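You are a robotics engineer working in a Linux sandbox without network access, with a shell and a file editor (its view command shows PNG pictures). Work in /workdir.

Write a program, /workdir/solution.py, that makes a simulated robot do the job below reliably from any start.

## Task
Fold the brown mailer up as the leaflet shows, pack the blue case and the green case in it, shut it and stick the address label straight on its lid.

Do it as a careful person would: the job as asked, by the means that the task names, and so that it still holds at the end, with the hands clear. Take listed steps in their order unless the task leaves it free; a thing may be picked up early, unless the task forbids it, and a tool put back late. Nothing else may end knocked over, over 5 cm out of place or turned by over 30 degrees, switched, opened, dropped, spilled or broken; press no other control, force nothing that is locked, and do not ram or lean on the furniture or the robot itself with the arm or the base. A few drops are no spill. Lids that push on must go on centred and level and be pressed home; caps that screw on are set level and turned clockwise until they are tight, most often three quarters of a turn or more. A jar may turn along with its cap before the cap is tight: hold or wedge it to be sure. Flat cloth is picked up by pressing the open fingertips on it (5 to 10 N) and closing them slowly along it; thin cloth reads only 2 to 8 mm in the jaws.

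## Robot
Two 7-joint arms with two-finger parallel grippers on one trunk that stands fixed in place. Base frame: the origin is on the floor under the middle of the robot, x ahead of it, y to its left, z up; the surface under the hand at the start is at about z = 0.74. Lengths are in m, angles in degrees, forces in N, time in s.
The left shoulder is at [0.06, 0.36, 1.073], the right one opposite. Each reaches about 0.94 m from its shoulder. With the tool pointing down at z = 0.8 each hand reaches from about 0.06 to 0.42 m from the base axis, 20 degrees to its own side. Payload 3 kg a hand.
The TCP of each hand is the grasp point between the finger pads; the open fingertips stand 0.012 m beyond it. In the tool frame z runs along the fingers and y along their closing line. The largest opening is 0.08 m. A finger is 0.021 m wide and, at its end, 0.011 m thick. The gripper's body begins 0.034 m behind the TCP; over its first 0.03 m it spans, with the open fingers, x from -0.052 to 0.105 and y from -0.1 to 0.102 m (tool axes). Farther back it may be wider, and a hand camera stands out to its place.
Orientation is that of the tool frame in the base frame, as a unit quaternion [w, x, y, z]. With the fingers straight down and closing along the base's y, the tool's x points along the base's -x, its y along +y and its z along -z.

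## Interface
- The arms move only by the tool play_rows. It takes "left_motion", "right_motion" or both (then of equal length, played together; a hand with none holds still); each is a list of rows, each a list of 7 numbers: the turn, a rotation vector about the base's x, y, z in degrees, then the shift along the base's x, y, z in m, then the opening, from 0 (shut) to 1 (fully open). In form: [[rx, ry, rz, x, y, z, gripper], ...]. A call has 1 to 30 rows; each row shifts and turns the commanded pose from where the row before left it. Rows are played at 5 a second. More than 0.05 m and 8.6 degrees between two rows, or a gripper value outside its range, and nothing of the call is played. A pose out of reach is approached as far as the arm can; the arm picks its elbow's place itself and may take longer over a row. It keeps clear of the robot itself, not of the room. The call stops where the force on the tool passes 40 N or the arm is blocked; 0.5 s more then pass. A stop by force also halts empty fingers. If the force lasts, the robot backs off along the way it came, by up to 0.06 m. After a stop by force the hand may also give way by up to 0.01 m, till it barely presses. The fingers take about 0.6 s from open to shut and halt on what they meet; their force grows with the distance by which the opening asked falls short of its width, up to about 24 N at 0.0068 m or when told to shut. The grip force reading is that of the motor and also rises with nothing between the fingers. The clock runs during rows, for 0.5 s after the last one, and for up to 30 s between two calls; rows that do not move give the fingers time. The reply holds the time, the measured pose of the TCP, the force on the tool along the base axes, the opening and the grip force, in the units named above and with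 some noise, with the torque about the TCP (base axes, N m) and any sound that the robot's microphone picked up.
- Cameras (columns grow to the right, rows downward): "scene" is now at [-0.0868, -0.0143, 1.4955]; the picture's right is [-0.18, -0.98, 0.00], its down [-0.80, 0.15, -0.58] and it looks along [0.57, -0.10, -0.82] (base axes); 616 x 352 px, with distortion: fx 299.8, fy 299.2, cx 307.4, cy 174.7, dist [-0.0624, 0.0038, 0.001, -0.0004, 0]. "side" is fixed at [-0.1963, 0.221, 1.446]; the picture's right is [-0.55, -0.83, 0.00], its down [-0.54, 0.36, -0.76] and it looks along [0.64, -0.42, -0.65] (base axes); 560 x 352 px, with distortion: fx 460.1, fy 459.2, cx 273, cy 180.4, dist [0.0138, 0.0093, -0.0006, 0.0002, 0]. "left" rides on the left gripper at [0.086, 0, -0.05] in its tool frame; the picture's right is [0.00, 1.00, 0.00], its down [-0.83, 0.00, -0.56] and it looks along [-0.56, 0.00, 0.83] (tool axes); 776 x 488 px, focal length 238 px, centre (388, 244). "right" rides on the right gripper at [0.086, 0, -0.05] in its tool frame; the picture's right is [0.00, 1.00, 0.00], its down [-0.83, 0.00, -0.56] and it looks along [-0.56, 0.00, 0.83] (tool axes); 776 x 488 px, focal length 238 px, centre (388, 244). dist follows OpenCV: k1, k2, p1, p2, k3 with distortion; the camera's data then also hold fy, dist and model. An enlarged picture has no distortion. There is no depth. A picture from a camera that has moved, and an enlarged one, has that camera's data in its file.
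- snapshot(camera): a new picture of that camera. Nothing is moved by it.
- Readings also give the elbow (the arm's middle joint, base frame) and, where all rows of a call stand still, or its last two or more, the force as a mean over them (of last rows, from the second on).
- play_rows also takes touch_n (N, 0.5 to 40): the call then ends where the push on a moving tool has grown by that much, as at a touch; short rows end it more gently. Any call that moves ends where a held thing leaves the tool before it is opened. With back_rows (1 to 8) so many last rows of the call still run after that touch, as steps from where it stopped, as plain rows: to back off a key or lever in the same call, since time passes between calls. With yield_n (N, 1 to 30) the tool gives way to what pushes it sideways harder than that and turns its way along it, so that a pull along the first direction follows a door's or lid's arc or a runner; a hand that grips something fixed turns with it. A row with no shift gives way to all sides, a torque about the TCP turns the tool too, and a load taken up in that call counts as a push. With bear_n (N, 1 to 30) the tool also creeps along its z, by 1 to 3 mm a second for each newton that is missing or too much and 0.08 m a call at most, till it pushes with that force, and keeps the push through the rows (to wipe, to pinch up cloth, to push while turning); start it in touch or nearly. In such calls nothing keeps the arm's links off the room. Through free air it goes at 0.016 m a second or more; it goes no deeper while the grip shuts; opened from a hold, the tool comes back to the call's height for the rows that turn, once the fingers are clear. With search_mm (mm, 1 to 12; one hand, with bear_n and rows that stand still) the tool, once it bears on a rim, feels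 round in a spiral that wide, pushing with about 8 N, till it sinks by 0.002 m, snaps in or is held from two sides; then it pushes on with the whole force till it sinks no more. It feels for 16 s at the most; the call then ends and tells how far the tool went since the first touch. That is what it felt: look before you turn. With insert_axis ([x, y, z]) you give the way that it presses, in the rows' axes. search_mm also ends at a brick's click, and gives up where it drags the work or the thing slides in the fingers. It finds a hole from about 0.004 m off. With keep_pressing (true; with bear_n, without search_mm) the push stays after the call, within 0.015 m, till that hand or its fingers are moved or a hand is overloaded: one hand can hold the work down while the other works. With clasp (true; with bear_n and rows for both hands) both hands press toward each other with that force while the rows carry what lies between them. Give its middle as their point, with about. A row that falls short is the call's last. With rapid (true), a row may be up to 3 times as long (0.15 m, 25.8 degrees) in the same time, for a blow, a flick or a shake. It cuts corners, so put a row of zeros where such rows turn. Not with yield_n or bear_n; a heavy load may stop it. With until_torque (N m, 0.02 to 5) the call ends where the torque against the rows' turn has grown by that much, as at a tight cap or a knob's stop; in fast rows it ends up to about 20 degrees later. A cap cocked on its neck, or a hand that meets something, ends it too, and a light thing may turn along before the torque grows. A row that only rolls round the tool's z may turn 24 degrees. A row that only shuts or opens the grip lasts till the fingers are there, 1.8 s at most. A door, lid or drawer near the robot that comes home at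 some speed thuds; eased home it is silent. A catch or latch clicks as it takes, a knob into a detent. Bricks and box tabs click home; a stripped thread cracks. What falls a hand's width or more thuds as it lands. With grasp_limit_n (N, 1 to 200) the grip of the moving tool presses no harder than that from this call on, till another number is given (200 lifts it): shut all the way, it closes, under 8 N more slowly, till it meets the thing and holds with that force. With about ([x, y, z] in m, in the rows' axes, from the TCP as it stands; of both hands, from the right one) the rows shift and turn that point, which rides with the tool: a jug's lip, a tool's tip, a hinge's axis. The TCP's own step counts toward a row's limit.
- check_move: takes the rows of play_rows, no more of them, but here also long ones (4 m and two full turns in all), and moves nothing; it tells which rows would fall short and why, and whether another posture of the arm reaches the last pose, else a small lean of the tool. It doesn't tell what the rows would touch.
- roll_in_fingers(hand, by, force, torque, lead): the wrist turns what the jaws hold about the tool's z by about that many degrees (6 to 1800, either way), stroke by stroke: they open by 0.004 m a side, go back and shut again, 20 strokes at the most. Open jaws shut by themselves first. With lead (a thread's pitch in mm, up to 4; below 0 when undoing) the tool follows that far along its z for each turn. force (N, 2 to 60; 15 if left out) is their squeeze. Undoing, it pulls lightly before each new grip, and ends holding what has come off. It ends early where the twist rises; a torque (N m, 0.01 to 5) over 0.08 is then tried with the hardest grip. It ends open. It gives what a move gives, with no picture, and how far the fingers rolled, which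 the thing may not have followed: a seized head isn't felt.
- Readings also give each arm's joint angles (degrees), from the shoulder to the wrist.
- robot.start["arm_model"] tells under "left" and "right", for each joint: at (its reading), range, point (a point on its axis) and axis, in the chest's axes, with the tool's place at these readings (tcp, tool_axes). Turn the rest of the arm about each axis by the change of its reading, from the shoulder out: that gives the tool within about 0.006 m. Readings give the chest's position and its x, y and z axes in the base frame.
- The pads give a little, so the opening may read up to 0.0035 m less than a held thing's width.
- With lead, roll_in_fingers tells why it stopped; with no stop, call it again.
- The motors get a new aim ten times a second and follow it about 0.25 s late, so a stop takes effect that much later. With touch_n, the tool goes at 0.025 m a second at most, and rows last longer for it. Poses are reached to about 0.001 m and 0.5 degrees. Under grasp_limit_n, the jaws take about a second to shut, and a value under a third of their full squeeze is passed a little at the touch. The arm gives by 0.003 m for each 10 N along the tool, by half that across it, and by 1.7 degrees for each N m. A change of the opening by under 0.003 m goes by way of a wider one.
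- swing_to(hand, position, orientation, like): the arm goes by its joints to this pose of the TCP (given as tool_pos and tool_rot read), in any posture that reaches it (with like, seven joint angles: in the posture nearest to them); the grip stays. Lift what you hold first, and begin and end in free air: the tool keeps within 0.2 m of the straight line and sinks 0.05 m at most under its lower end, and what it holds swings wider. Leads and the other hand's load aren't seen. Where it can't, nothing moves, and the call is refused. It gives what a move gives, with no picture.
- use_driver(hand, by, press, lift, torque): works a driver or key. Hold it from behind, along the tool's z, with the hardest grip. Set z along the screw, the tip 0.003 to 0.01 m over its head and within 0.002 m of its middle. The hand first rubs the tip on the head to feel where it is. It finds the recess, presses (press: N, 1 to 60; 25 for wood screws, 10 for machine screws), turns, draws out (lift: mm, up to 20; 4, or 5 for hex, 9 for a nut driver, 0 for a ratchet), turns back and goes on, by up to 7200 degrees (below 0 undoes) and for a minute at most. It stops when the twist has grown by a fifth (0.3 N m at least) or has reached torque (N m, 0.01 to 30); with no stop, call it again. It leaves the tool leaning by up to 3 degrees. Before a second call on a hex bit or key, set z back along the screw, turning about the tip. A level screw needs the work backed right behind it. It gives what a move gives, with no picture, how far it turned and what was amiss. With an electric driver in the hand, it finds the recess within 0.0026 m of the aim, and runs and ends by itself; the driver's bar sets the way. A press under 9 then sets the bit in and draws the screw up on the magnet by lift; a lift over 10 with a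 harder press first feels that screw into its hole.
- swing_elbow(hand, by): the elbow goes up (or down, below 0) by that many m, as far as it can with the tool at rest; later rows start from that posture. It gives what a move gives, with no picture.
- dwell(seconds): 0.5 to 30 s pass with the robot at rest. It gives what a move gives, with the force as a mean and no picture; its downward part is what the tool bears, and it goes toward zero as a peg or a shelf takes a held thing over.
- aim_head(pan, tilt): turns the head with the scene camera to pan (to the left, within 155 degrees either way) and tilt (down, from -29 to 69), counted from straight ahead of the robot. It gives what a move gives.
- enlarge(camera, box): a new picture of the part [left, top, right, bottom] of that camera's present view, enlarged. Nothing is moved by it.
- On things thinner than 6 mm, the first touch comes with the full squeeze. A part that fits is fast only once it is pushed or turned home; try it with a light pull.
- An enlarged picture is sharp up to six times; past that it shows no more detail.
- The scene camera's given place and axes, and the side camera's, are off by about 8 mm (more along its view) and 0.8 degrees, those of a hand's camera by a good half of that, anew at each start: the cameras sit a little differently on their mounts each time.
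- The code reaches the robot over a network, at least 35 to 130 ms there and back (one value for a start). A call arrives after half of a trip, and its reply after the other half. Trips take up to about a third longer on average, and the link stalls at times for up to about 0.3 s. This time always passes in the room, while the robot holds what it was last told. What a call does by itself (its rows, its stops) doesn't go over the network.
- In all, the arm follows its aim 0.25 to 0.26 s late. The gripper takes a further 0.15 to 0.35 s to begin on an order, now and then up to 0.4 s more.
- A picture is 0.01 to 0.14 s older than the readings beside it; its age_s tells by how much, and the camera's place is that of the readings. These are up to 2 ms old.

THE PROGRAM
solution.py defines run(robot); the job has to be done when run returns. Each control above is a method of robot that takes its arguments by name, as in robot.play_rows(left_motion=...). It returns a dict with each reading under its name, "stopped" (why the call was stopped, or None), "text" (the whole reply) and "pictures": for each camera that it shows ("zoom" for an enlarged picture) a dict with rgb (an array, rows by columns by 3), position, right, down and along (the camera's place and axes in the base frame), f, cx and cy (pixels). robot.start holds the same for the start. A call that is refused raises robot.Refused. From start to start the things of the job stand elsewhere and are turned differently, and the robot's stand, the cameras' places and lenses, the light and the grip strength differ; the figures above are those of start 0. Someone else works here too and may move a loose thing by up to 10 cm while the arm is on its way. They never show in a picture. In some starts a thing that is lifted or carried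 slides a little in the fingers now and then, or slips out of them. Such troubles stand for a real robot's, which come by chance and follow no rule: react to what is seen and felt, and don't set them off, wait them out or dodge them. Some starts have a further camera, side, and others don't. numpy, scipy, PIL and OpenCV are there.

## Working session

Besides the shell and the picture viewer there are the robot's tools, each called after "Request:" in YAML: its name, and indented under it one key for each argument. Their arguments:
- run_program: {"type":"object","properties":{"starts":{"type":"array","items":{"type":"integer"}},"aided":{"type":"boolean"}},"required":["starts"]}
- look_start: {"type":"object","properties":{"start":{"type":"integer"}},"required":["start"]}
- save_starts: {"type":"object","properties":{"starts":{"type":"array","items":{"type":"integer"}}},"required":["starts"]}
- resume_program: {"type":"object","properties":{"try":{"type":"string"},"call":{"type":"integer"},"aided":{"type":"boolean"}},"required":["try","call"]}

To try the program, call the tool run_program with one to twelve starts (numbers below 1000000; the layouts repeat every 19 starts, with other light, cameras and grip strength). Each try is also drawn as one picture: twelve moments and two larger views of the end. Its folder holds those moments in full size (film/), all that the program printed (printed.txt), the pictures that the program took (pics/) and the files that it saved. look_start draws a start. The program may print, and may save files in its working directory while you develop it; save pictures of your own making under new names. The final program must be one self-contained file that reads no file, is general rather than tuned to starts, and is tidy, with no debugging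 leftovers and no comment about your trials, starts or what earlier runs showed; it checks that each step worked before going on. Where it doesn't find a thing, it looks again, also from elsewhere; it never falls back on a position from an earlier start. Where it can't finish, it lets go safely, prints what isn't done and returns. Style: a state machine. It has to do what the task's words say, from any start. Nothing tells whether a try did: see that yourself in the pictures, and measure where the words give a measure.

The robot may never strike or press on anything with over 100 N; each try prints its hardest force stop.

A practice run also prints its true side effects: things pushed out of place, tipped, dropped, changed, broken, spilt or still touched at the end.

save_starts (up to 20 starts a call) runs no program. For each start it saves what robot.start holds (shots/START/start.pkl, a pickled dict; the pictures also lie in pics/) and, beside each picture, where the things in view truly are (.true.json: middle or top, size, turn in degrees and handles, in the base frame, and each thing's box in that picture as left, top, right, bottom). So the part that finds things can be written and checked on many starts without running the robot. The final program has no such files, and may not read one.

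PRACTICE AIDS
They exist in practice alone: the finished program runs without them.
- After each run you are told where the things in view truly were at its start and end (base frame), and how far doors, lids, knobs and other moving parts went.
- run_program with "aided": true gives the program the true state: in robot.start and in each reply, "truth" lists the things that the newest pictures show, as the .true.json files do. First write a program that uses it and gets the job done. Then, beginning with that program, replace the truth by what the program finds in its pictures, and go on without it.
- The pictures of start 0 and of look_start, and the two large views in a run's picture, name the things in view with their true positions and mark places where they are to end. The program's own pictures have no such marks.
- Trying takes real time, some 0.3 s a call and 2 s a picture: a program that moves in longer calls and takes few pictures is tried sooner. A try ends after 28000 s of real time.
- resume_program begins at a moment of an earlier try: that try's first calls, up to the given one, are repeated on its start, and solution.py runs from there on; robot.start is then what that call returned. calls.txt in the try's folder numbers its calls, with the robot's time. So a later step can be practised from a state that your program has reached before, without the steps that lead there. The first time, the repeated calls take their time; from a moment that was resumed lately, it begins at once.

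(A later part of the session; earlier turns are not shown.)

```bash
cd /workdir/dev; ls; wc -l core.py kin.py shape.py sight.py eyes.py fold.py job.py dbg.py consts.py; cat fold.py
```

```text
c1.py
clear.py
consts.py
core.py
data.py
dbg.py
e32.py
e40.py
e41.py
e42.py
e50.py
ed.py
eyes.py
fold.py
g.py
job.py
kin.py
lay.py
lib.py
lk.py
m.py
mk.sh
mo.py
mock.py
mont.py
obst.py
off.py
old
old65
old66
ortho.py
p
pipe.py
pr.sh
pv.py
rp.py
rs.py
sec.sh
shape.py
sight.py
smoke.py
st1.py
stub.py
sum.sh
t.py
t1.py
t10.py
t2.py
t3.py
t4.py
t5.py
t6.py
t7.py
t8.py
t9.py
v1.py
v2.py
v3.py
v4.py
v5.py
v6.py
v7.py
v8.py
v9.py
   251 core.py
   117 kin.py
    41 shape.py
   280 sight.py
   259 eyes.py
   632 fold.py
   372 job.py
    87 dbg.py
     2 consts.py
  2041 total


# ---------------------------------------------------------------- the moves of one hand

CRUISE = 240.0  # height of the fingertips on the way
BITE = 22.0     # how far the fingers reach past a flap's edge
ROOF = 124.0    # bend of the tuck while the lid comes down
ROOF_X = 15.0   # where the fingers take the lid
TIPPED = 28.0   # bend of the lid when the fingers take it
NUDGED = 104.0  # how far the lid is pushed to set the back wall upright
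DRAGGED = 0.8   # the share of the fingers' way that a dragged blank follows
# the legs of a flap's way up: the slope of the push on its edge, and the flap's angle row by row
GENTLE = ((0, (0.5, 1.2, 2.2, 3.5, 5, 7, 9, 11, 13, 16, 19, 22, 25, 28)), (30, range(31, 47, 3)), (50, range(49, 65, 3)))
BRISK = ((10, (0.7, 2, 4, 7, 11, 16, 22, 29, 36, 43)), (45, (48, 53, 58, 64)))
SWEEP = ((33, 12), (33, 2), (32, -8), (30, -16), (26, -22), (20, -24), (13, -23), (5, -20), (-4, -18), (-11, -15))


class Worker:
    """The moves are written for the right hand at the mailer's right end, and mirrored for the left hand."""

    def __init__(self, hands, eyes, hand):
        self.hands, self.eyes, self.hand = hands, eyes, hand
        self.side = 1 if hand == "right" else -1
        self.holding = None

    @property
    def site(self):
        return self.eyes.site.facing(self.side)

    @property
    def aim(self):
        return self.hands.aim[self.hand]

    @property
    def width(self):
        return self.hands.width(self.hand)

    def grip(self, *place):
        return self.site.grip(*place)

    def move(self, *path, **options):
        self.hands.move(self.hand, *path, **options)

    def bear(self, newtons, rest=3, toward=DOWN, **options):
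        self.move(self.aim, rest=rest, bear_n=newtons, insert_axis=toward.tolist(), **options)

    def look(self):
        self.eyes.check_mailer()

    def foresee(self, goals, mishaps=()):
        """Tells the eyes which creases are about to be bent; of a pair, the one at this hand's end is meant."""
        self.eyes.foresee({name if name in self.eyes.angles else f"{self.hand} {name}": goal for name, goal in goals.items()}, mishaps)

    def side_angles(self):
        """The angle of this end's outer wall, and the bend from there to the inner wall."""
        outer, top, inner = (self.eyes.angles[f"{self.hand} {part}"] for part in SIDE_PARTS)
        return outer, top + inner

    @staticmethod
    def overhead(pose):
        return pose.raised(max(0.0, CRUISE + TIP - (pose.p[2] - TABLE) / MM))

    def rise(self, width):
        """Goes up to the cruising height; if the other arm is in the way, it first makes way to its own side."""
        def up():
            return [self.overhead(self.aim), self.overhead(self.aim).opened(width)]

        if self.hands.play({self.hand: up()}):
            self.move(self.aim.shifted(vec(0, -0.08 * self.side, 0)))
            self.move(*up())

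    def fly_over(self, pose, *later):
        """Goes to the cruising height over a pose, in a posture that suits the later poses too."""
        self.rise(pose.width)
        self.hands.swing(self.hand, self.overhead(pose), pose, *later, self.overhead((pose, *later)[-1]))

    def travel(self, pose, *later):
        self.fly_over(pose, *later)
        self.move(pose)

    def is_near(self, pose):
        return np.linalg.norm(turn_between(self.aim.R, pose.R)) < 8 and np.linalg.norm(self.aim.p - pose.p) < 0.2

    def approach(self, pose, *later):
        """Goes straight to a pose if the hand is already turned for it, else by way of the cruising height."""
        if not self.is_near(pose):
            self.fly_over(pose, *later)
        self.move(pose)

    def rest(self, ahead=0.43, aside=0.34):
        """Waits beside the work, with the camera looking at it."""
        self.let_go()
        pose = Site(vec(ahead, -aside * self.side, TABLE), -90, self.side).grip((0, 0, 270), DOWN, vec(1, -1, 0), FULL_OPENING)
        if np.linalg.norm(self.aim.p - pose.p) > 0.01 or np.linalg.norm(turn_between(self.aim.R, pose.R)) > 3:
            self.fly_over(pose)

    def draw_off(self):
        """Loosens the fingers and takes them out of whatever they were doing."""
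        self.hands.take_over(self.hand)
        self.holding = None
        loose = self.aim.opened(min(FULL_OPENING, self.width + 8))
        for pose in (loose, loose.backed(50), loose.backed(50).raised(30)):
            self.hands.play({self.hand: [pose]}, step=12, rest=1, grasp_limit_n=200)

    def land(self, pose):
        """Comes down to just over a pose and feels for the surface."""
        self.move(pose.raised(3), step=4, rest=2)
        self.bear(4, rest=5)

    # ---- holding

    HOLDS = {"base": ((70, 50, CARD + 4.4), leaning(OUTWARD, 30), OUTWARD, 76),
             "lid": ((59, 150, CARD + 5), leaning(OUTWARD, 35), OUTWARD, 40),
             "flap": ((143, 0, CARD + 4.4), leaning(OUTWARD, 30), OUTWARD, 68),
             "wall": ((68, -6, RIM_Z + 7), leaning(OUTWARD, 70) * cos(9) + BACK * sin(9), leaning(OUTWARD, 160), 46),
             "wall's front": ((68, -23, RIM_Z + 7), leaning(OUTWARD, 70) * cos(9) + BACK * sin(9), leaning(OUTWARD, 160), 20),
             "wall's edge": ((78, 0, RIM_Z + 8.6), leaning(OUTWARD, 80), UP, 52)}

    def hold(self, part):
        """Pins the mailer down with the fingertips, unless they already do."""
        if self.holding == part and self.hands.force(self.hand)[2] > 12:
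            return
        place, again = self.HOLDS[part], self.holding == part
        self.let_go()
        if not again:
            self.fly_over(self.grip(*place))
            self.look()
            self.move(self.overhead(self.grip(*place).backed(40)))
        self.move(self.grip(*place).raised(16).backed(40))
        self.look()
        self.move(self.grip(*place).raised(16))
        self.holding = part
        self.land(self.grip(*place))
        self.bear(12, rest=2)
        self.bear(24, rest=4, keep_pressing=True)

    def let_go(self):
        part, self.holding = self.holding, None
        if part:
            self.move(self.aim.raised(20), self.aim.raised(20).backed(40))

    def draw(self, goal):
        """Presses both fingertips on the flat side flap and draws the mailer to that site."""
        def tips(site, z=CARD):
            return site.facing(self.side).grip((168, 0, z), DOWN, OUTWARD, 54)

        self.travel(tips(self.site, 90), tips(self.site), tips(goal))
        self.look()
        self.move(tips(self.site, 20), step=25)
        self.land(tips(self.site))
        self.bear(9)
        start, end, pressed = tips(self.site), tips(goal), self.aim
        self.hands.play({self.hand: [Pose(pressed.p + (end.p - start.p) / DRAGGED, end.R, end.width)]}, step=3, swing=1, bear_n=9)
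        self.eyes.foresee_move(pressed.p, (self.aim.p - pressed.p) * DRAGGED, turn_between(pressed.R, self.aim.R)[2] * DRAGGED)
        self.move(self.aim.raised(90))
        self.look()

    # ---- front and back walls

    def raise_flap(self, flap, newtons, lift):
        """Stands a flat flap up with one pad pressed against its edge, so that it stays half raised."""
        length = flap.length

        def beside():
            return self.grip(flap.at(length + 7, 1), leaning(flap.outward, 4), OUTWARD if flap.outward[1] else FRONT, 60, flap.outward, 30)

        self.approach(beside().raised(45), beside(), beside().raised(length).shifted(self.site.vector(-flap.outward) * length * MM))
        self.look()
        self.move(beside().raised(17))
        self.land(beside())
        self.foresee(flap.raised)
        inward, support = self.site.vector(-flap.outward), self.hands.force(self.hand)[2]
        self.move(self.aim.raised(GIVE * support + 0.5) if support > 2 else beside().raised(-2), rest=1)
        for _ in range(4):
            before = self.hands.measured(self.hand).p
            self.bear(3.5, rest=6, toward=inward)
            if (self.hands.measured(self.hand).p - before) @ inward < 1.2 * MM:
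                break
        for seating in (9, 2.5) if support > 2 else ():
            self.bear(seating, rest=4)
        self.bear(newtons, rest=4, toward=inward)
        start = self.aim

        def arc(angle, beyond=0.0):
            radius = length + beyond
            return start.raised(radius * sin(angle)).shifted(inward * (length - radius * cos(angle)) * MM)

        for slope, angles in lift:
            push = inward * cos(slope) - UP * sin(slope)
            self.move(*[arc(angle) for angle in angles], bear_n=newtons, insert_axis=push.tolist())
            crept = self.aim.p - arc(angles[-1]).p
            if crept @ push > 10 * MM:
                return self.move(self.aim.raised(25).shifted(-inward * 15 * MM))
            start = start.shifted(crept)
        self.move(arc(74, -1), arc(84, -1), step=6)
        self.move(arc(70, 5), arc(55, 14), arc(55, 14).raised(15), step=20)

    def pinch_tuck(self, *later):
        """Stands the half-raised tuck up with one pad and pinches it."""
        def pad(out, up, width=60):
            return self.grip((8, TUCK_Y + out, up + HINGE_Z), leaning(OUTWARD, 10), OUTWARD, width, BACK, width / 2)

        self.travel(pad(TUCK + 6, 70), pad(TUCK + 6, 4), *later)
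        self.look()
        self.foresee({"tuck flap": 40})
        self.move(pad(TUCK + 6, 20))
        self.move(pad(TUCK + 6, 4), pad(TUCK - 2, 4), step=5)
        self.move(*[pad(TUCK * cos(a) - 1, TUCK * sin(a) - low) for a, low in ((26, 14), (34, 14), (42, 14), (50, 15), (60, 18))], step=5)
        self.move(*[pad(out, TUCK - BITE, width) for out, width in ((17, 52), (13, 44), (9, 36), (6, 28), (4, 20), (3, 12), (1, 2))], step=6)
        self.pinch("tuck flap")

    def pinch(self, name):
        self.move(self.aim.opened(0), rest=1)
        if not 0.5 < self.width < 5:
            raise Trouble(f"the {name} is not between the fingers")

    def draw_back_wall(self):
        """Draws lid and back wall over the base by the tuck, so that the wall stays standing."""
        def drawn(angle, radius=WALL + LID + 1):
            lean, reach = np.interp(angle, [70, 155], [0, 10]), TUCK - BITE - HINGE_Z
            return self.grip((8, WALL_Y + radius * cos(angle) - reach * sin(lean), HINGE_Z + radius * sin(angle) + reach * cos(lean)),
                             turn(OUTWARD, lean) @ leaning(OUTWARD, 10), OUTWARD, 0)

        self.pinch_tuck(drawn(80), drawn(150), drawn(84))
        self.foresee({"back wall": 68, "lid": 8, "tuck flap": 0})
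        self.move(*[drawn(a) for a in range(10, 151, 10)], step=20, rest=1)
        self.move(*[drawn(a, WALL + LID) for a in (135, 120, 100, 84)], step=30)
        self.move(self.aim.opened(40), rest=1)
        self.move(self.aim.raised(45))

    def outside(self, end, out, up, x=32):
        """The fingers' sides that far outside the crease of the back wall (`end` is 1) or of the front wall (-1)."""
        lean = np.interp(out, [-12, 2], [8, 22]) if end > 0 else 8
        return self.grip((x, end * (WALL_Y + 9 + out), up), leaning(BACK * end, lean), BACK * end, 10)

    def on_wall(self, end, angle, radius=42, x=32):
        return self.outside(end, radius * cos(angle) + HINGE_Z * sin(angle), HINGE_Z + radius * sin(angle) - HINGE_Z * cos(angle), x)

    def crease_wall(self, end):
        """Pushes the front or back wall far over the base, so that it springs back nearly upright."""
        away = self.outside(end, *((90, 45) if end > 0 else (62, 50)))
        self.travel(away, self.on_wall(end, 149, 52), away)
        self.look()
        ears = {f"{hand} {'back' if end > 0 else 'front'} ear": -14 for hand in HANDS}
        self.foresee(ears | ({"back wall": 82, "lid": 5, "left lid wing": 0, "right lid wing": 0} if end > 0 else {"front wall": 83}))
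        way = ((40, 38),) if end > 0 else ((62, 22), (58, 10), (50, 13), (44, 21), (36, 28), (26, 35))
        self.move(*[self.outside(end, *at) for at in way + ((14, 42),)], step=10)
        self.move(*[self.on_wall(end, *at) for at in ((90, 47), (105, 50), (120, 52), (135, 53), (143, 53), (149, 53))], step=8, rest=2)
        self.bear(15)
        self.bear(30, rest=8)
        self.move(*[self.on_wall(end, a, 52) for a in (140, 120, 100, 80)], self.outside(end, 30, 50), away, step=20)

    def nudge_back_wall(self):
        """Pushes the lid, and the back wall with it, a little past upright; the wall then stays as upright as its crease allows."""
        def tips(slope, out=0):
            return self.grip((32, WALL_Y + 10 + (WALL + LID) * cos(slope) + out, (WALL + LID) * sin(slope)), leaning(BACK, 10), BACK, 10)

        def behind():
            slope = min(self.eyes.slopes())
            return tips(slope, TUCK * cos(slope - 12) + 12)

        self.travel(behind().raised(80), behind(), tips(NUDGED))
        self.look()
        away, slope = behind(), min(self.eyes.slopes())
        self.foresee({"back wall": 85})
        self.move(away.raised(80), away, step=25)
        self.move(*map(tips, np.linspace(slope, NUDGED, 5)), step=10, rest=1)
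        self.move(tips(90), tips(80), tips(74), step=10)
        self.move(tips(70).raised(80), step=25)

    def square_front_wall(self):
        """Pushes the front wall upright with the shut fingers."""
        def pad(out):
            return self.grip((10, -WALL_Y - HINGE_Z - out, 42), leaning(FRONT, 15), OUTWARD, 0, BACK, FINGER)

        self.travel(pad(32).raised(30), pad(0))
        self.look()
        self.move(pad(32), pad(42 * cos(self.eyes.angles["front wall"]) + 2), step=10)
        self.foresee({"front wall": 86})
        self.move(pad(-3), step=2, rest=2)
        self.move(pad(32), pad(32).raised(30), step=15)

    # ---- ears and side walls

    def at_ear(self, end, x, y, width, inner=False):
        """The jaws, or the `inner` finger, that far outside an ear's crease. `end` is 1 at the back, -1 at the front."""
        return self.grip((EAR_X + x, end * (WALL_Y + 6 + y), 35), leaning(OUTWARD, 68), UP, width, FRONT * end, inner * (width + FINGER) / 2)

    def fold_ear(self, end):
        """Sweeps an ear round with one finger, then squeezes it against its wall."""
        jaws, finger = partial(self.at_ear, end), partial(self.at_ear, end, width=46, inner=True)
        name = "back ear" if end > 0 else "front ear"
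        self.approach(jaws(33, -WALL_Y, 46).backed(25), finger(33, 32), jaws(-11, 0, 46))
        self.move(finger(33, 32).backed(25))
        self.look()
< truncated lines 371-414 >
..., step=7)
        self.move(*[finger(*stage) for stage in ((33, 50, 46, 19), (34, 40, 42, 12), (38, 31, 38, 6), (44, 25, 32, 0))], step=5)
        return self.latch_side()

    def latch_side(self):
        """Squeezes the two side walls together while the palm presses on them."""
        def jaws(x, z, width):
            return self.grip((x, -10, z), DOWN, FRONT, width)

        def clicked():
            return "click" in self.hands.heard[before:]

        before = len(self.hands.heard)
        self.move(*[jaws(x, 23, width) for x, width in ((72, 31), (75, 24), (78, 17), (79, 13))])
        for squeeze in (3, 6, 3):
            self.move(jaws(80, 23, 0), rest=1)
            self.move(self.aim, rest=4, grasp_limit_n=squeeze)
            self.hands.play({self.hand: [jaws(80, 18, 0)]}, step=2)
            for palm in (10, 18, 26):
                if self.hands.play({self.hand: [self.aim]}, rest=5, bear_n=palm, insert_axis=DOWN.tolist()) or palm > 15 and clicked():
                    break
            self.hands.play({self.hand: [self.aim.opened(15)]}, rest=2, grasp_limit_n=200)
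            self.move(jaws(80, 23, 15))
            if clicked():
                break
        self.move(jaws(76, 23, 36), rest=1)
        self.move(jaws(66, 30, 60), jaws(62, 55, 70), jaws(62, 80, 70), step=10)
        return clicked()

    # ---- cases

    def take_case(self, last_seen, find, offset, *later):
        """Grips a case that far from its middle and lifts it. `find` looks for it and gives its site."""
        def jaws(case, z, width=72):
            return case.grip((offset, 0, z), DOWN, OUTWARD, width)

        self.fly_over(jaws(last_seen, 0), *later)
        self.move(self.overhead(jaws(find(), 0)))
        self.move(jaws(find(), 110))
        case = find()
        self.move(jaws(case, 110), jaws(case, 30))
        self.move(jaws(case, 3), step=10)
        self.move(jaws(case, 3, 0), rest=2)
        self.carry(self.aim.raised(28), step=10)

    def carry(self, *path, step=25):
        self.move(*path, step=step, patience=0)
        if not 46 < self.width < 56:
            raise Trouble("the case is not between the fingers")

    def park_case(self, place, offset):
        def jaws(z, width=0):
            return place.grip((offset, 0, z), DOWN, OUTWARD, width)

        self.carry(jaws(31), jaws(16))
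        self.move(jaws(4), step=4, patience=0)
        self.move(jaws(4, 72), rest=1)
        self.move(jaws(110, 72))

    def pack_case(self):
        """Lowers the held case between the walls; the hand's body nudges the lid back."""
        def jaws(y, z, width=0, x=0):
            return self.grip((x, y, z), leaning(FRONT, 10), OUTWARD, width)

        self.carry(self.aim.raised(55), jaws(-60, 86, x=170), jaws(-60, 86))
        with suppress(Lost):
            self.look()
        self.foresee({"lid": -14})
        self.carry(jaws(-55, 84), jaws(3, 80), jaws(3, 70), step=8)
        self.move(jaws(3, 52), step=4, patience=0)
        self.move(jaws(3, 52, 57), rest=2)
        self.move(jaws(3, 76, 57), jaws(-55, 84, 57), jaws(-55, 130, 57), step=15)

    # ---- lid

    def fold_wing(self):
        """Sweeps a wing of the lid round with one finger, then squeezes it flat on the lid."""
        along = leaning(OUTWARD, 67)

        def finger(x, y):
            return self.grip((WING_X + x, y, 104), along, UP, 56, FRONT, (56 + FINGER) / 2)

        def jaws(x, y, width):
            return self.grip((WING_X + x, y, 104), along, UP, width)

        def start():
            back, lid = self.eyes.slopes()
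            return finger(35, WALL_Y + WALL * cos(back) + 50 * cos(lid) + 24)

        self.approach(start().backed(45))
        self.look()
        self.move(start())
        self.foresee({"lid wing": 98, "lid": 0})
        self.move(*[finger(*at) for at in ((35, 50), (35, 30), (34, 12), (30, 0))], step=9)
        self.move(*[finger(*at) for at in ((20, -4), (8, -2), (-8, 4), (-19, 14), (-26, 22))], step=7)
        self.move(*[jaws(-26, y, width) for y, width in ((50, 42), (47, 28), (45, 14), (45, 0))], rest=3)
        self.move(*[jaws(*at) for at in ((-26, 42, 26), (-22, 38, 48), (-10, 32, 70), (10, 32, 76))], step=6)
        self.move(self.aim.backed(65))

    def crease_tuck(self):
        """Pinches the tuck of the open lid and bends it forward about its crease."""
        def jaws(slope, lean, width=0):
            reach = TUCK - BITE
            return self.grip((36, WALL_Y + (WALL + LID) * cos(slope) - reach * sin(lean), HINGE_Z + (WALL + LID) * sin(slope) + reach * cos(lean)),
                             leaning(FRONT, lean), OUTWARD, width)

        def slope():
            back, lid = self.eyes.slopes()
            return (WALL * back + LID * lid) / (WALL + LID)

        self.travel(jaws(slope(), 0, 80).raised(50), jaws(56, 66), jaws(78, 38))
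        self.look()
        self.move(jaws(slope(), 0, 80).raised(50), jaws(slope(), 0, 80), step=20)
        self.pinch("tuck flap")
        taut = dict(bear_n=3, insert_axis=self.site.vector((0, cos(62), sin(62))).tolist())
        way = [jaws(*stage) for stage in zip(np.linspace(slope(), 56, 10), np.linspace(0, 66, 10))]
        self.foresee({"tuck flap": 52, "lid": 5})
        self.move(*way, swing=4, **taut)
        self.move(jaws(64, 48), jaws(74, 40), jaws(78, 38))
        self.move(jaws(78, 38, 36), rest=1)
        self.move(self.aim.backed(45))

    @staticmethod
    def on_lid(back, lid, out=LID, tuck=0, on_tuck=0):
        """A point on the outside of the lid or its tuck; `back` and `lid` are the slopes of back wall and lid."""
        def along(angle):
            return vec(0, cos(angle), sin(angle))

        return vec(ROOF_X, WALL_Y, HINGE_Z) + WALL * along(back) + out * along(lid) + on_tuck * along(lid + tuck) + HINGE_Z * along(lid + tuck - 90)

    def roof_points(self, back, lid, tuck):
        """Where one fingertip touches the tuck, clear of the front wall, and the other the lid."""
        return self.on_lid(back, lid, LID, tuck, min(30, self.on_lid(back, lid)[2] - RIM_Z - 7)), self.on_lid(back, lid, LID - 42)

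    def astride(self, front, rear):
        return self.grip((front + rear) / 2, np.cross(rear - front, OUTWARD), OUTWARD, np.linalg.norm(rear - front))

    def reopen_lid(self):
        """Pushes a half-shut lid back by the tuck's edge, so that it can be shut anew."""
        def pad(lid, gap=0):
            edge = self.on_lid(self.eyes.slopes()[0], lid, LID, self.eyes.angles["tuck flap"], TUCK)
            return self.grip(edge + FRONT * gap + DOWN * 16, DOWN, OUTWARD, FULL_OPENING, FRONT, FULL_OPENING / 2)

        self.travel(pad(self.eyes.slopes()[1], 14).raised(60), pad(64))
        self.look()
        slope = self.eyes.slopes()[1]
        self.foresee({"lid": 15})
        self.move(pad(slope, 14).raised(60), pad(slope, 14), *map(pad, np.linspace(slope, 64, 9)), step=12)
        self.move(pad(80, 5), pad(100, 10), pad(115, 14), pad(115, 14).raised(60), step=20)

    def tip_lid(self):
        """Pushes the lid forward by its tuck and bends the tuck in, till both lie between the fingertips. Returns their slopes."""
        def roof(lid, tuck):
            return self.astride(*self.roof_points(back, lid, tuck))

        def pushing(lid, tuck, width=56):
            return self.grip(self.roof_points(back, lid, tuck)[0], leaning(BACK, 22), OUTWARD, width, FRONT, width / 2)

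        back = 88
        self.travel(pushing(90, 45).raised(70), roof(115, 110), roof(155, ROOF), self.astride(vec(ROOF_X, -56, 76), vec(ROOF_X, 0, 61)))
        self.look()
        (back, lid), tuck = self.eyes.slopes(), self.eyes.angles["tuck flap"]
        tipped = max(lid + 3, back + TIPPED)
        self.move(pushing(lid - 8, tuck).raised(45), pushing(lid - 8, tuck).raised(8))
        self.foresee({"lid": tipped - back, "back wall": back, "tuck flap": 90})
        early = ((lid - 2, tuck), (max(lid, tipped - 8), tuck + 8), (tipped - 2, tuck + 18))
        self.move(*[pushing(*stage) for stage in early], step=7)
        self.move(*[pushing(tipped, bend, width) for bend, width in zip(np.linspace(tuck + 24, 104, 4), (56, 54, 52, 50))], step=5)
        self.move(roof(tipped, 110), roof(tipped + 3, ROOF), rest=2)
        return back, tipped + 3

    def tuck_in(self, back, lid):
        """Takes the lid down till the tuck is behind the front wall; the front finger then makes way, and the other presses it home."""
        def released(lid, front):
            return self.astride(vec(ROOF_X, *front), self.roof_points(back, lid, 90)[1])

        self.foresee({"lid": 180 - back}, {"tuck flap": -10})
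        slopes = np.linspace(lid, 164, 18)
        way = [self.roof_points(back, *stage) for stage in zip(slopes, np.interp(slopes, [150, 164], [ROOF, 108]))]
        self.move(*[self.astride(*points) for points in way], step=5, swing=3)
        self.move(*[released(*stage) for stage in zip(np.linspace(164, 169, 6), np.linspace(way[-1][0][1:], (-54, 74), 6))], step=4, swing=3)
        self.move(*[released(slope, (-54, 74)) for slope in (173, 177)], step=3, swing=3)
        self.bear(10, rest=8)
        self.move(self.aim.raised(15), step=4)
        self.move(self.aim.raised(60))

    def press_lid(self):
        """Presses the lid home near its front edge."""
        def tips(lid):
            return self.grip(self.on_lid(self.eyes.slopes()[0], lid, LID - 20), DOWN, OUTWARD, 0)

        self.travel(tips(self.eyes.slopes()[1]).raised(40), tips(180))
        self.look()
        self.foresee({"lid": 180 - self.eyes.slopes()[0], "tuck flap": 88})
        self.move(tips(180).raised(40), step=10)
        self.hands.play({self.hand: [tips(180).raised(3)]}, step=3, touch_n=12)
        self.bear(16, rest=10)
        self.move(self.aim.raised(15), step=4)
        self.move(self.aim.raised(60))

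    # ---- label

    @staticmethod
    def pad_at(site, y, z, beyond, pitch, skew, width):
        """The pose in which the point `beyond` mm past the near fingertip lies at (0, y, z); `skew` swings the hand to the left."""
        across, down = vec(0, sin(pitch), cos(pitch)), vec(0, cos(pitch), -sin(pitch))
        return site.grip(vec(0, y, z) - beyond * down, turn(across, -skew) @ down, INWARD, width, -across, width / 2)

    def take_label(self, find):
        """Bends the label's free end up with one pad, pinches it and peels it off. Returns the hand's skew."""
        arm = self.hands.arms[self.hand]

        def lifted(label, skew, angle=0, width=60):
            return self.pad_at(label, -LABEL_THIRD * (0.5 + cos(angle)), FEEDER_Z + LABEL_THIRD * sin(angle), -15, 60, skew, width)

        def beside(label, skew):
            return lifted(label, skew).shifted(lifted(label, skew, 0, 44).p - lifted(label, skew).p)

        def way(skew):
            return [beside(label, skew).backed(30).raised(45), beside(label, skew), lifted(label, skew).raised(90)]

        label = find()
        skew = min((0, 10, 20, 30, 40), key=lambda skew: arm.effort(way(skew)) + arm.effort(self.label_way(skew)) + skew / 100)
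        self.rise(60)
        self.hands.swing(self.hand, *way(skew))
        self.move(beside(find(), skew).backed(30).raised(10))
        label = find()
        self.move(beside(label, skew).backed(25), beside(label, skew), step=8, rest=1)
        for angle, width in ((0, 44), (20, 30), (40, 16), (60, 0)):
            self.move(lifted(label, skew, angle, width), rest=1, patience=0)
        self.move(*[self.aim.shifted(label.vector(by) * MM) for by in ((0, 4, 22), (0, 10, 60))], step=5, patience=0)
        return skew

    def over_lid(self, skew, height, pitch=60, width=0):
        """The pose in which the held label's bend is that high over its place on the lid."""
        return self.pad_at(self.eyes.label_place(), -LABEL_THIRD / 2, RIM_Z + height, 7, pitch, skew, width)

    def label_way(self, skew):
        return [self.over_lid(skew, *stage) for stage in ((110, 60), (25, 60), (14, 110), (180, 110))]

    def lay_label(self, skew):
        """Lays the label's far end on the lid, pins it with one finger and draws the other off the glue."""
        bend_at = partial(self.over_lid, skew)
        self.move(self.aim.shifted(vec(0, 0.04, 0.03)), patience=0)
        self.hands.swing(self.hand, *self.label_way(skew))
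        with suppress(Lost):
            self.look()
        self.move(bend_at(110), bend_at(60), step=15, patience=0)
        self.look()
        self.move(bend_at(48), bend_at(25), bend_at(16, 72), bend_at(14, 90), bend_at(14, 110), step=5, swing=5, patience=0)
        self.move(bend_at(14, 110, 22), rest=2)
        self.bear(3, rest=8)
        self.bear(9, rest=4)
        away = -self.site.vector((0, sin(110), cos(110))) * MM
        for width in (30, 38, 48, 60):
            self.move(self.aim.shifted(away * (width - self.aim.width) / 2).opened(width), rest=2, bear_n=9, insert_axis=DOWN.tolist())
        self.move(self.aim.raised(40), step=5)

    def press_label(self, label):
        """Presses the label down all over with the shut fingertips."""
        for y in (0, -LABEL_THIRD, LABEL_THIRD):
            for x in (-12, 12):
                pose = label.grip((x, y, RIM_Z), DOWN, OUTWARD, 0)
                self.approach(pose.raised(25))
                self.land(pose)
                self.bear(10)
                self.move(pose.raised(25))
        self.move(self.aim.raised(60))


def drag(hands, eyes, places, shift, by):
    """Presses shut fingertips on the blank at these places from its middle, and shifts and turns them about it."""
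    middle = eyes.site.point(MIDDLE)
    poses = {worker.hand: Site(middle + place, 0).grip((0, 0, CARD), DOWN, vec(0, -worker.side, 0), 0) for worker, place in places.items()}
    if not all(worker.is_near(poses[worker.hand]) for worker in places):
        for worker in places:
            worker.rise(0)
        for worker in places:
            worker.fly_over(poses[worker.hand])
    hands.move_both({hand: [pose.raised(90)] for hand, pose in poses.items()})
    eyes.check_mailer()
    if np.linalg.norm(eyes.site.point(MIDDLE) - middle) > 20 * MM:
        return
    hands.move_both({hand: [pose.raised(16)] for hand, pose in poses.items()}, step=25)
    hands.move_both({hand: [pose.raised(3)] for hand, pose in poses.items()}, step=4, rest=2)
    hands.move_both({hand: [hands.aim[hand]] for hand in poses}, rest=5, bear_n=4)
    pressed = np.array([worker.aim.p for worker in places])
    hands.play({worker.hand: [worker.aim.shifted(shift * part + turn(UP, by * part) @ place - place) for part in np.linspace(0, 1, 9)]
                for worker, place in places.items()}, step=3, bear_n=8)
    went = np.linalg.norm([worker.aim.p for worker in places] - pressed, axis=1).sum()
    part = DRAGGED * went / sum(np.linalg.norm(shift + turn(UP, by) @ place - place) for place in places.values())
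    eyes.foresee_move(middle, shift * part, by * part)
    hands.move_both({hand: [hands.aim[hand].raised(90)] for hand in poses})
    eyes.check_mailer()
```

```bash
cd /workdir/dev; sed -n 266,318p fold.py; echo ------; cat core.py
```

```text
        self.move(away.raised(80), away, step=25)
        self.move(*map(tips, np.linspace(slope, NUDGED, 5)), step=10, rest=1)
        self.move(tips(90), tips(80), tips(74), step=10)
        self.move(tips(70).raised(80), step=25)

    def square_front_wall(self):
        """Pushes the front wall upright with the shut fingers."""
        def pad(out):
            return self.grip((10, -WALL_Y - HINGE_Z - out, 42), leaning(FRONT, 15), OUTWARD, 0, BACK, FINGER)

        self.travel(pad(32).raised(30), pad(0))
        self.look()
        self.move(pad(32), pad(42 * cos(self.eyes.angles["front wall"]) + 2), step=10)
        self.foresee({"front wall": 86})
        self.move(pad(-3), step=2, rest=2)
        self.move(pad(32), pad(32).raised(30), step=15)

    # ---- ears and side walls

    def at_ear(self, end, x, y, width, inner=False):
        """The jaws, or the `inner` finger, that far outside an ear's crease. `end` is 1 at the back, -1 at the front."""
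        return self.grip((EAR_X + x, end * (WALL_Y + 6 + y), 35), leaning(OUTWARD, 68), UP, width, FRONT * end, inner * (width + FINGER) / 2)

    def fold_ear(self, end):
        """Sweeps an ear round with one finger, then squeezes it against its wall."""
        jaws, finger = partial(self.at_ear, end), partial(self.at_ear, end, width=46, inner=True)
        name = "back ear" if end > 0 else "front ear"
        self.approach(jaws(33, -WALL_Y, 46).backed(25), finger(33, 32), jaws(-11, 0, 46))
        self.move(finger(33, 32).backed(25))
        self.look()
        self.foresee({name: 92})
        self.move(finger(33, 32))
        self.move(*[finger(*at) for at in SWEEP], step=7)
        if np.linalg.norm(self.hands.force(self.hand)) > 12:
            self.foresee({name: 55})
            raise Trouble(f"the {name} is jammed")
        self.move(*[jaws(-11, y, width) for y, width in ((6, 32), (1, 22), (-2, 14), (-3, 6.5))], rest=4)
        self.move(*[jaws(*at) for at in ((-11, -6, 26), (-10, -10, 42), (-4, -12, 52), (10, -12, 52))], step=6)
        self.move(self.aim.backed(50))

    def roll_side(self):
        """Rolls a half-raised side flap over the ears with one finger and presses its tab home. Tells whether it clicked."""
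        def finger(x, z, width, lean):
            """While it is high, the hand also leans forward to pass the lid's wing."""
            bow = turn(OUTWARD, np.interp(z, [23, 60], [0, 7]))
            return self.grip((x, -10, z), bow @ leaning(OUTWARD, lean), bow @ FRONT, width, INWARD, width / 2 + FINGER)

        def behind(outer, bend, width, lean, off=0):
            """The inner finger behind the inner wall, 16 mm from its edge."""
            inner = outer + bend
            edge = vec(SIDE_X, HINGE_Z) + (HINGE_Z + off) * vec(sin(inner), -cos(inner))
            edge += sum(length * vec(cos(a), sin(a)) for length, a in ((WALL, outer), (6.7, outer + bend / 2), (59.5, inner)))
            return finger(*edge - 16 * vec(cos(inner), sin(inner)), width, lean)
------
import re
from contextlib import suppress
from dataclasses import dataclass
from enum import Enum
from functools import partial
from itertools import cycle, product

import cv2
import numpy as np
from scipy.linalg import block_diag
from scipy.optimize import least_squares
from scipy.spatial.transform import Rotation

MM = 1e-3
UP = np.array([0.0, 0.0, 1.0])
HANDS = ("left", "right")
TABLE = 0.74
FULL_OPENING = 80.0
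TIP = 12.0      # mm from the TCP to the fingertips
GIVE = 0.3      # mm by which the arm gives for each newton along the tool
FINGER = 11.0   # mm, thickness of a fingertip


class Trouble(Exception):
    """A step did not go as it should."""


class Lost(Trouble):
    """A thing is not seen."""


# ---------------------------------------------------------------- geometry

def vec(*values):
    return np.array(values, float)


def unit(v):
    return np.asarray(v, float) / np.linalg.norm(v)


def cos(degrees):
    return np.cos(np.radians(degrees))


def sin(degrees):
    return np.sin(np.radians(degrees))


def wrap(degrees, period=360):
    return (degrees + period / 2) % period - period / 2


def turn(axis, degrees):
    return Rotation.from_rotvec(unit(axis) * degrees, degrees=True).as_matrix()


def turn_between(start, end):
    return Rotation.from_matrix(end @ start.T).as_rotvec(degrees=True)


@dataclass
class Pose:
    """A hand: its TCP (m), its axes and its opening (mm)."""
    p: np.ndarray
    R: np.ndarray
    width: float

    def shifted(self, by):
        return Pose(self.p + by, self.R, self.width)

    def raised(self, mm):
        return self.shifted(UP * mm * MM)

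    def backed(self, mm):
        return self.shifted(-self.R[:, 2] * mm * MM)

    def opened(self, width):
        return Pose(self.p, self.R, width)

    def turned(self, axis, degrees, about):
        R = turn(axis, degrees)
        return Pose(about + R @ (self.p - about), R @ self.R, self.width)


@dataclass
class Site:
    """Axes on the table, in mm. With side = -1, x is mirrored, so one path serves both ends of the mailer."""
    origin: np.ndarray
    yaw: float
    side: int = 1

    def facing(self, side):
        return Site(self.origin, self.yaw, side)

    def vector(self, v):
        return turn(UP, self.yaw) @ (np.asarray(v, float) * [self.side, 1, 1])

    def point(self, at):
        return self.origin + self.vector(at) * MM

    def components(self, v):
        return (turn(UP, self.yaw).T @ v) * [self.side, 1, 1]

    def local(self, p):
        return self.components(p - self.origin) / MM

    def grip(self, at, along, camera, width, toward=None, by=0.0):
        """The pose with the fingers along `along` and the fingertips' middle at `at`.

        With `toward`, it is the point `by` mm to that side on the closing line that lies at `at`.
        """
        z = unit(self.vector(along))
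        y = unit(np.cross(z, self.vector(camera)))
        p = self.point(at) - z * TIP * MM
        if toward is not None:
            p = p - y * np.sign(y @ self.vector(toward)) * by * MM
        return Pose(p, np.column_stack([np.cross(y, z), y, z]), width)


DOWN, FRONT, BACK, INWARD, OUTWARD = vec(0, 0, -1), vec(0, -1, 0), vec(0, 1, 0), vec(-1, 0, 0), vec(1, 0, 0)


def leaning(toward, degrees):
    """The fingers' direction for a hand that leans over to that side."""
    return DOWN * cos(degrees) - unit(toward) * sin(degrees)


# ---------------------------------------------------------------- motion

class Hands:
    """Plays paths of poses and keeps track of what each hand was last told."""

    def __init__(self, robot):
        self.robot = robot
        self.reply = robot.start if "left_tool_pos" in robot.start else robot.dwell(seconds=0.5)
        self.aim = {hand: self.measured(hand) for hand in HANDS}
        self.arms = {hand: Arm(hand, robot.start["arm_model"][hand], self.reply) for hand in HANDS}
        self.heard = ""

    def measured(self, hand):
        w, x, y, z = self.reply[hand + "_tool_rot"]
        return Pose(np.array(self.reply[hand + "_tool_pos"]), Rotation.from_quat([x, y, z, w]).as_matrix(),
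                    self.width(hand))

    def width(self, hand):
        return float(np.clip(self.reply[hand + "_gripper_width"] / MM, 0, FULL_OPENING))

    def force(self, hand):
        return np.array(self.reply[hand + "_force"])

    def torque(self, hand):
        return np.array(self.reply[hand + "_ft_torque"])

    def joints(self, hand):
        return np.radians(self.reply[hand + "_joint angles"])

    def take_over(self, hand):
        self.aim[hand] = self.measured(hand).opened(self.aim[hand].width)

    def steps(self, paths, step, swing):
        """Cuts the hands' paths into equally many steps of at most `step` mm and `swing` degrees."""
        poses = {hand: [self.aim[hand]] for hand in paths}
        for goals in zip(*paths.values()):
            legs = [(done, done[-1], goal, turn_between(done[-1].R, goal.R)) for done, goal in zip(poses.values(), goals)]
            size = max(max(np.linalg.norm(goal.p - last.p) / MM / step, np.linalg.norm(spin) / swing) for _, last, goal, spin in legs)
            count = max(1, int(np.ceil(size - 1e-6)))
            for done, last, goal, spin in legs:
                done += [Pose(last.p + (goal.p - last.p) * part, Rotation.from_rotvec(spin * part, degrees=True).as_matrix() @ last.R, goal.width)
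                         for part in np.arange(1, count + 1) / count]
        return poses

    def fell_short(self):
        misses = re.findall(r"short by ([\d.]+) m and ([\d.]+) degrees", self.reply["text"])
        return "out of reach" in self.reply["text"] and (not misses or any(float(way) > 3 * MM or float(angle) > 2 for way, angle in misses))

    def play(self, paths, step=45, swing=8, rest=0, patience=4, **options):
        """Plays the hands' paths together. Returns why they were stopped, or None.

        Card that shifts in the fingers stops a call as if it had been dropped; `patience` is how often to go on then.
        """
        poses = {hand: path + path[-1:] * rest for hand, path in self.steps(paths, step, swing).items()}
        for first in range(0, len(next(iter(poses.values()))) - 1, 30):
            parts = {hand: path[first:first + 31] for hand, path in poses.items()}
            rows = {hand + "_motion": [np.r_[turn_between(a.R, b.R), b.p - a.p, np.clip(b.width / FULL_OPENING, 0, 1)].tolist()
                                       for a, b in zip(part, part[1:])] for hand, part in parts.items()}
            self.reply = self.robot.play_rows(**rows, **options)
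            self.heard += self.reply["text"]
            for hand, part in parts.items():
                self.aim[hand] = part[-1].shifted(self.aim[hand].p - part[0].p)
            stopped = self.reply["stopped"]
            if stopped or self.fell_short():
                for hand in HANDS:
                    self.take_over(hand)
                row = re.search(r"in row (\d+)", stopped or "")
                if row and "left the tool" in stopped and patience:
                    return self.play({hand: path[first + int(row[1]):] for hand, path in poses.items()}, patience=patience - 1, **options)
                return stopped or "out of reach"
            for hand in paths if "bear_n" in options else ():
                aim = self.aim[hand]
                axis = vec(*options.get("insert_axis", aim.R[:, 2]))
                crept = (self.measured(hand).p - aim.p - GIVE * MM * self.force(hand)) @ axis
                self.aim[hand] = aim.shifted(axis * crept)
        return None

    def move_both(self, paths, **options):
        """Plays paths that have to run to their end."""
        stopped = self.play(paths, **options)
        if stopped:
            raise Trouble(f"the {' and '.join(paths)} hand was stopped: {stopped}")

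    def move(self, hand, *path, **options):
        self.move_both({hand: path}, **options)

    def swing(self, hand, pose, *later):
        """Goes to a pose by the joints, into a posture from which the hand can go straight on through the later poses."""
        arm, other = self.arms[hand], HANDS[hand == "left"]
        outward, now = vec(0, 1 if hand == "left" else -1, 0), self.joints(hand)
        room = min(-3, arm.wall_gap(now) - 5), min(35, arm.gap(now, self.arms[other], self.joints(other)) - 5)

        def clear(way, gap=room[1]):
            return way is not None and all(arm.wall_gap(q) > room[0] and arm.gap(q, self.arms[other], self.joints(other)) > gap for q in way)

        for _, posture in arm.postures([pose, *later]):
            for aside in (0, 0.07, -0.07, 0.14, -0.14, 0.21):
                goal = pose.shifted(outward * aside)
                level = Pose(goal.p, self.aim[hand].R, self.aim[hand].width)
                last_leg = arm.follow(posture, [goal])
                if not clear(last_leg, 0):
                    continue
                if not clear(np.linspace(now, last_leg[-1], 12)):
                    first_leg = arm.follow(now, [level])
                    if not clear(first_leg, 0) or not clear(np.linspace(first_leg[-1], last_leg[-1], 12)):
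                        continue
                    self.move(hand, level)
                    now = self.joints(hand)
                if self.swing_to(hand, goal, last_leg[-1]):
                    return self.move(hand, pose) if aside else None
        raise Trouble(f"the {hand} hand finds no way to its place")

    def swing_to(self, hand, pose, angles):
        x, y, z, w = Rotation.from_matrix(pose.R).as_quat()
        try:
            self.reply = self.robot.swing_to(hand=hand, position=pose.p.tolist(), orientation=[w, x, y, z], like=np.degrees(angles).tolist())
        except self.robot.Refused:
            return False
        self.aim[hand] = pose.opened(self.aim[hand].width)
        if self.reply["stopped"]:
            self.take_over(hand)
            raise Trouble(f"the {hand} hand was stopped: {self.reply['stopped']}")
        return True
```

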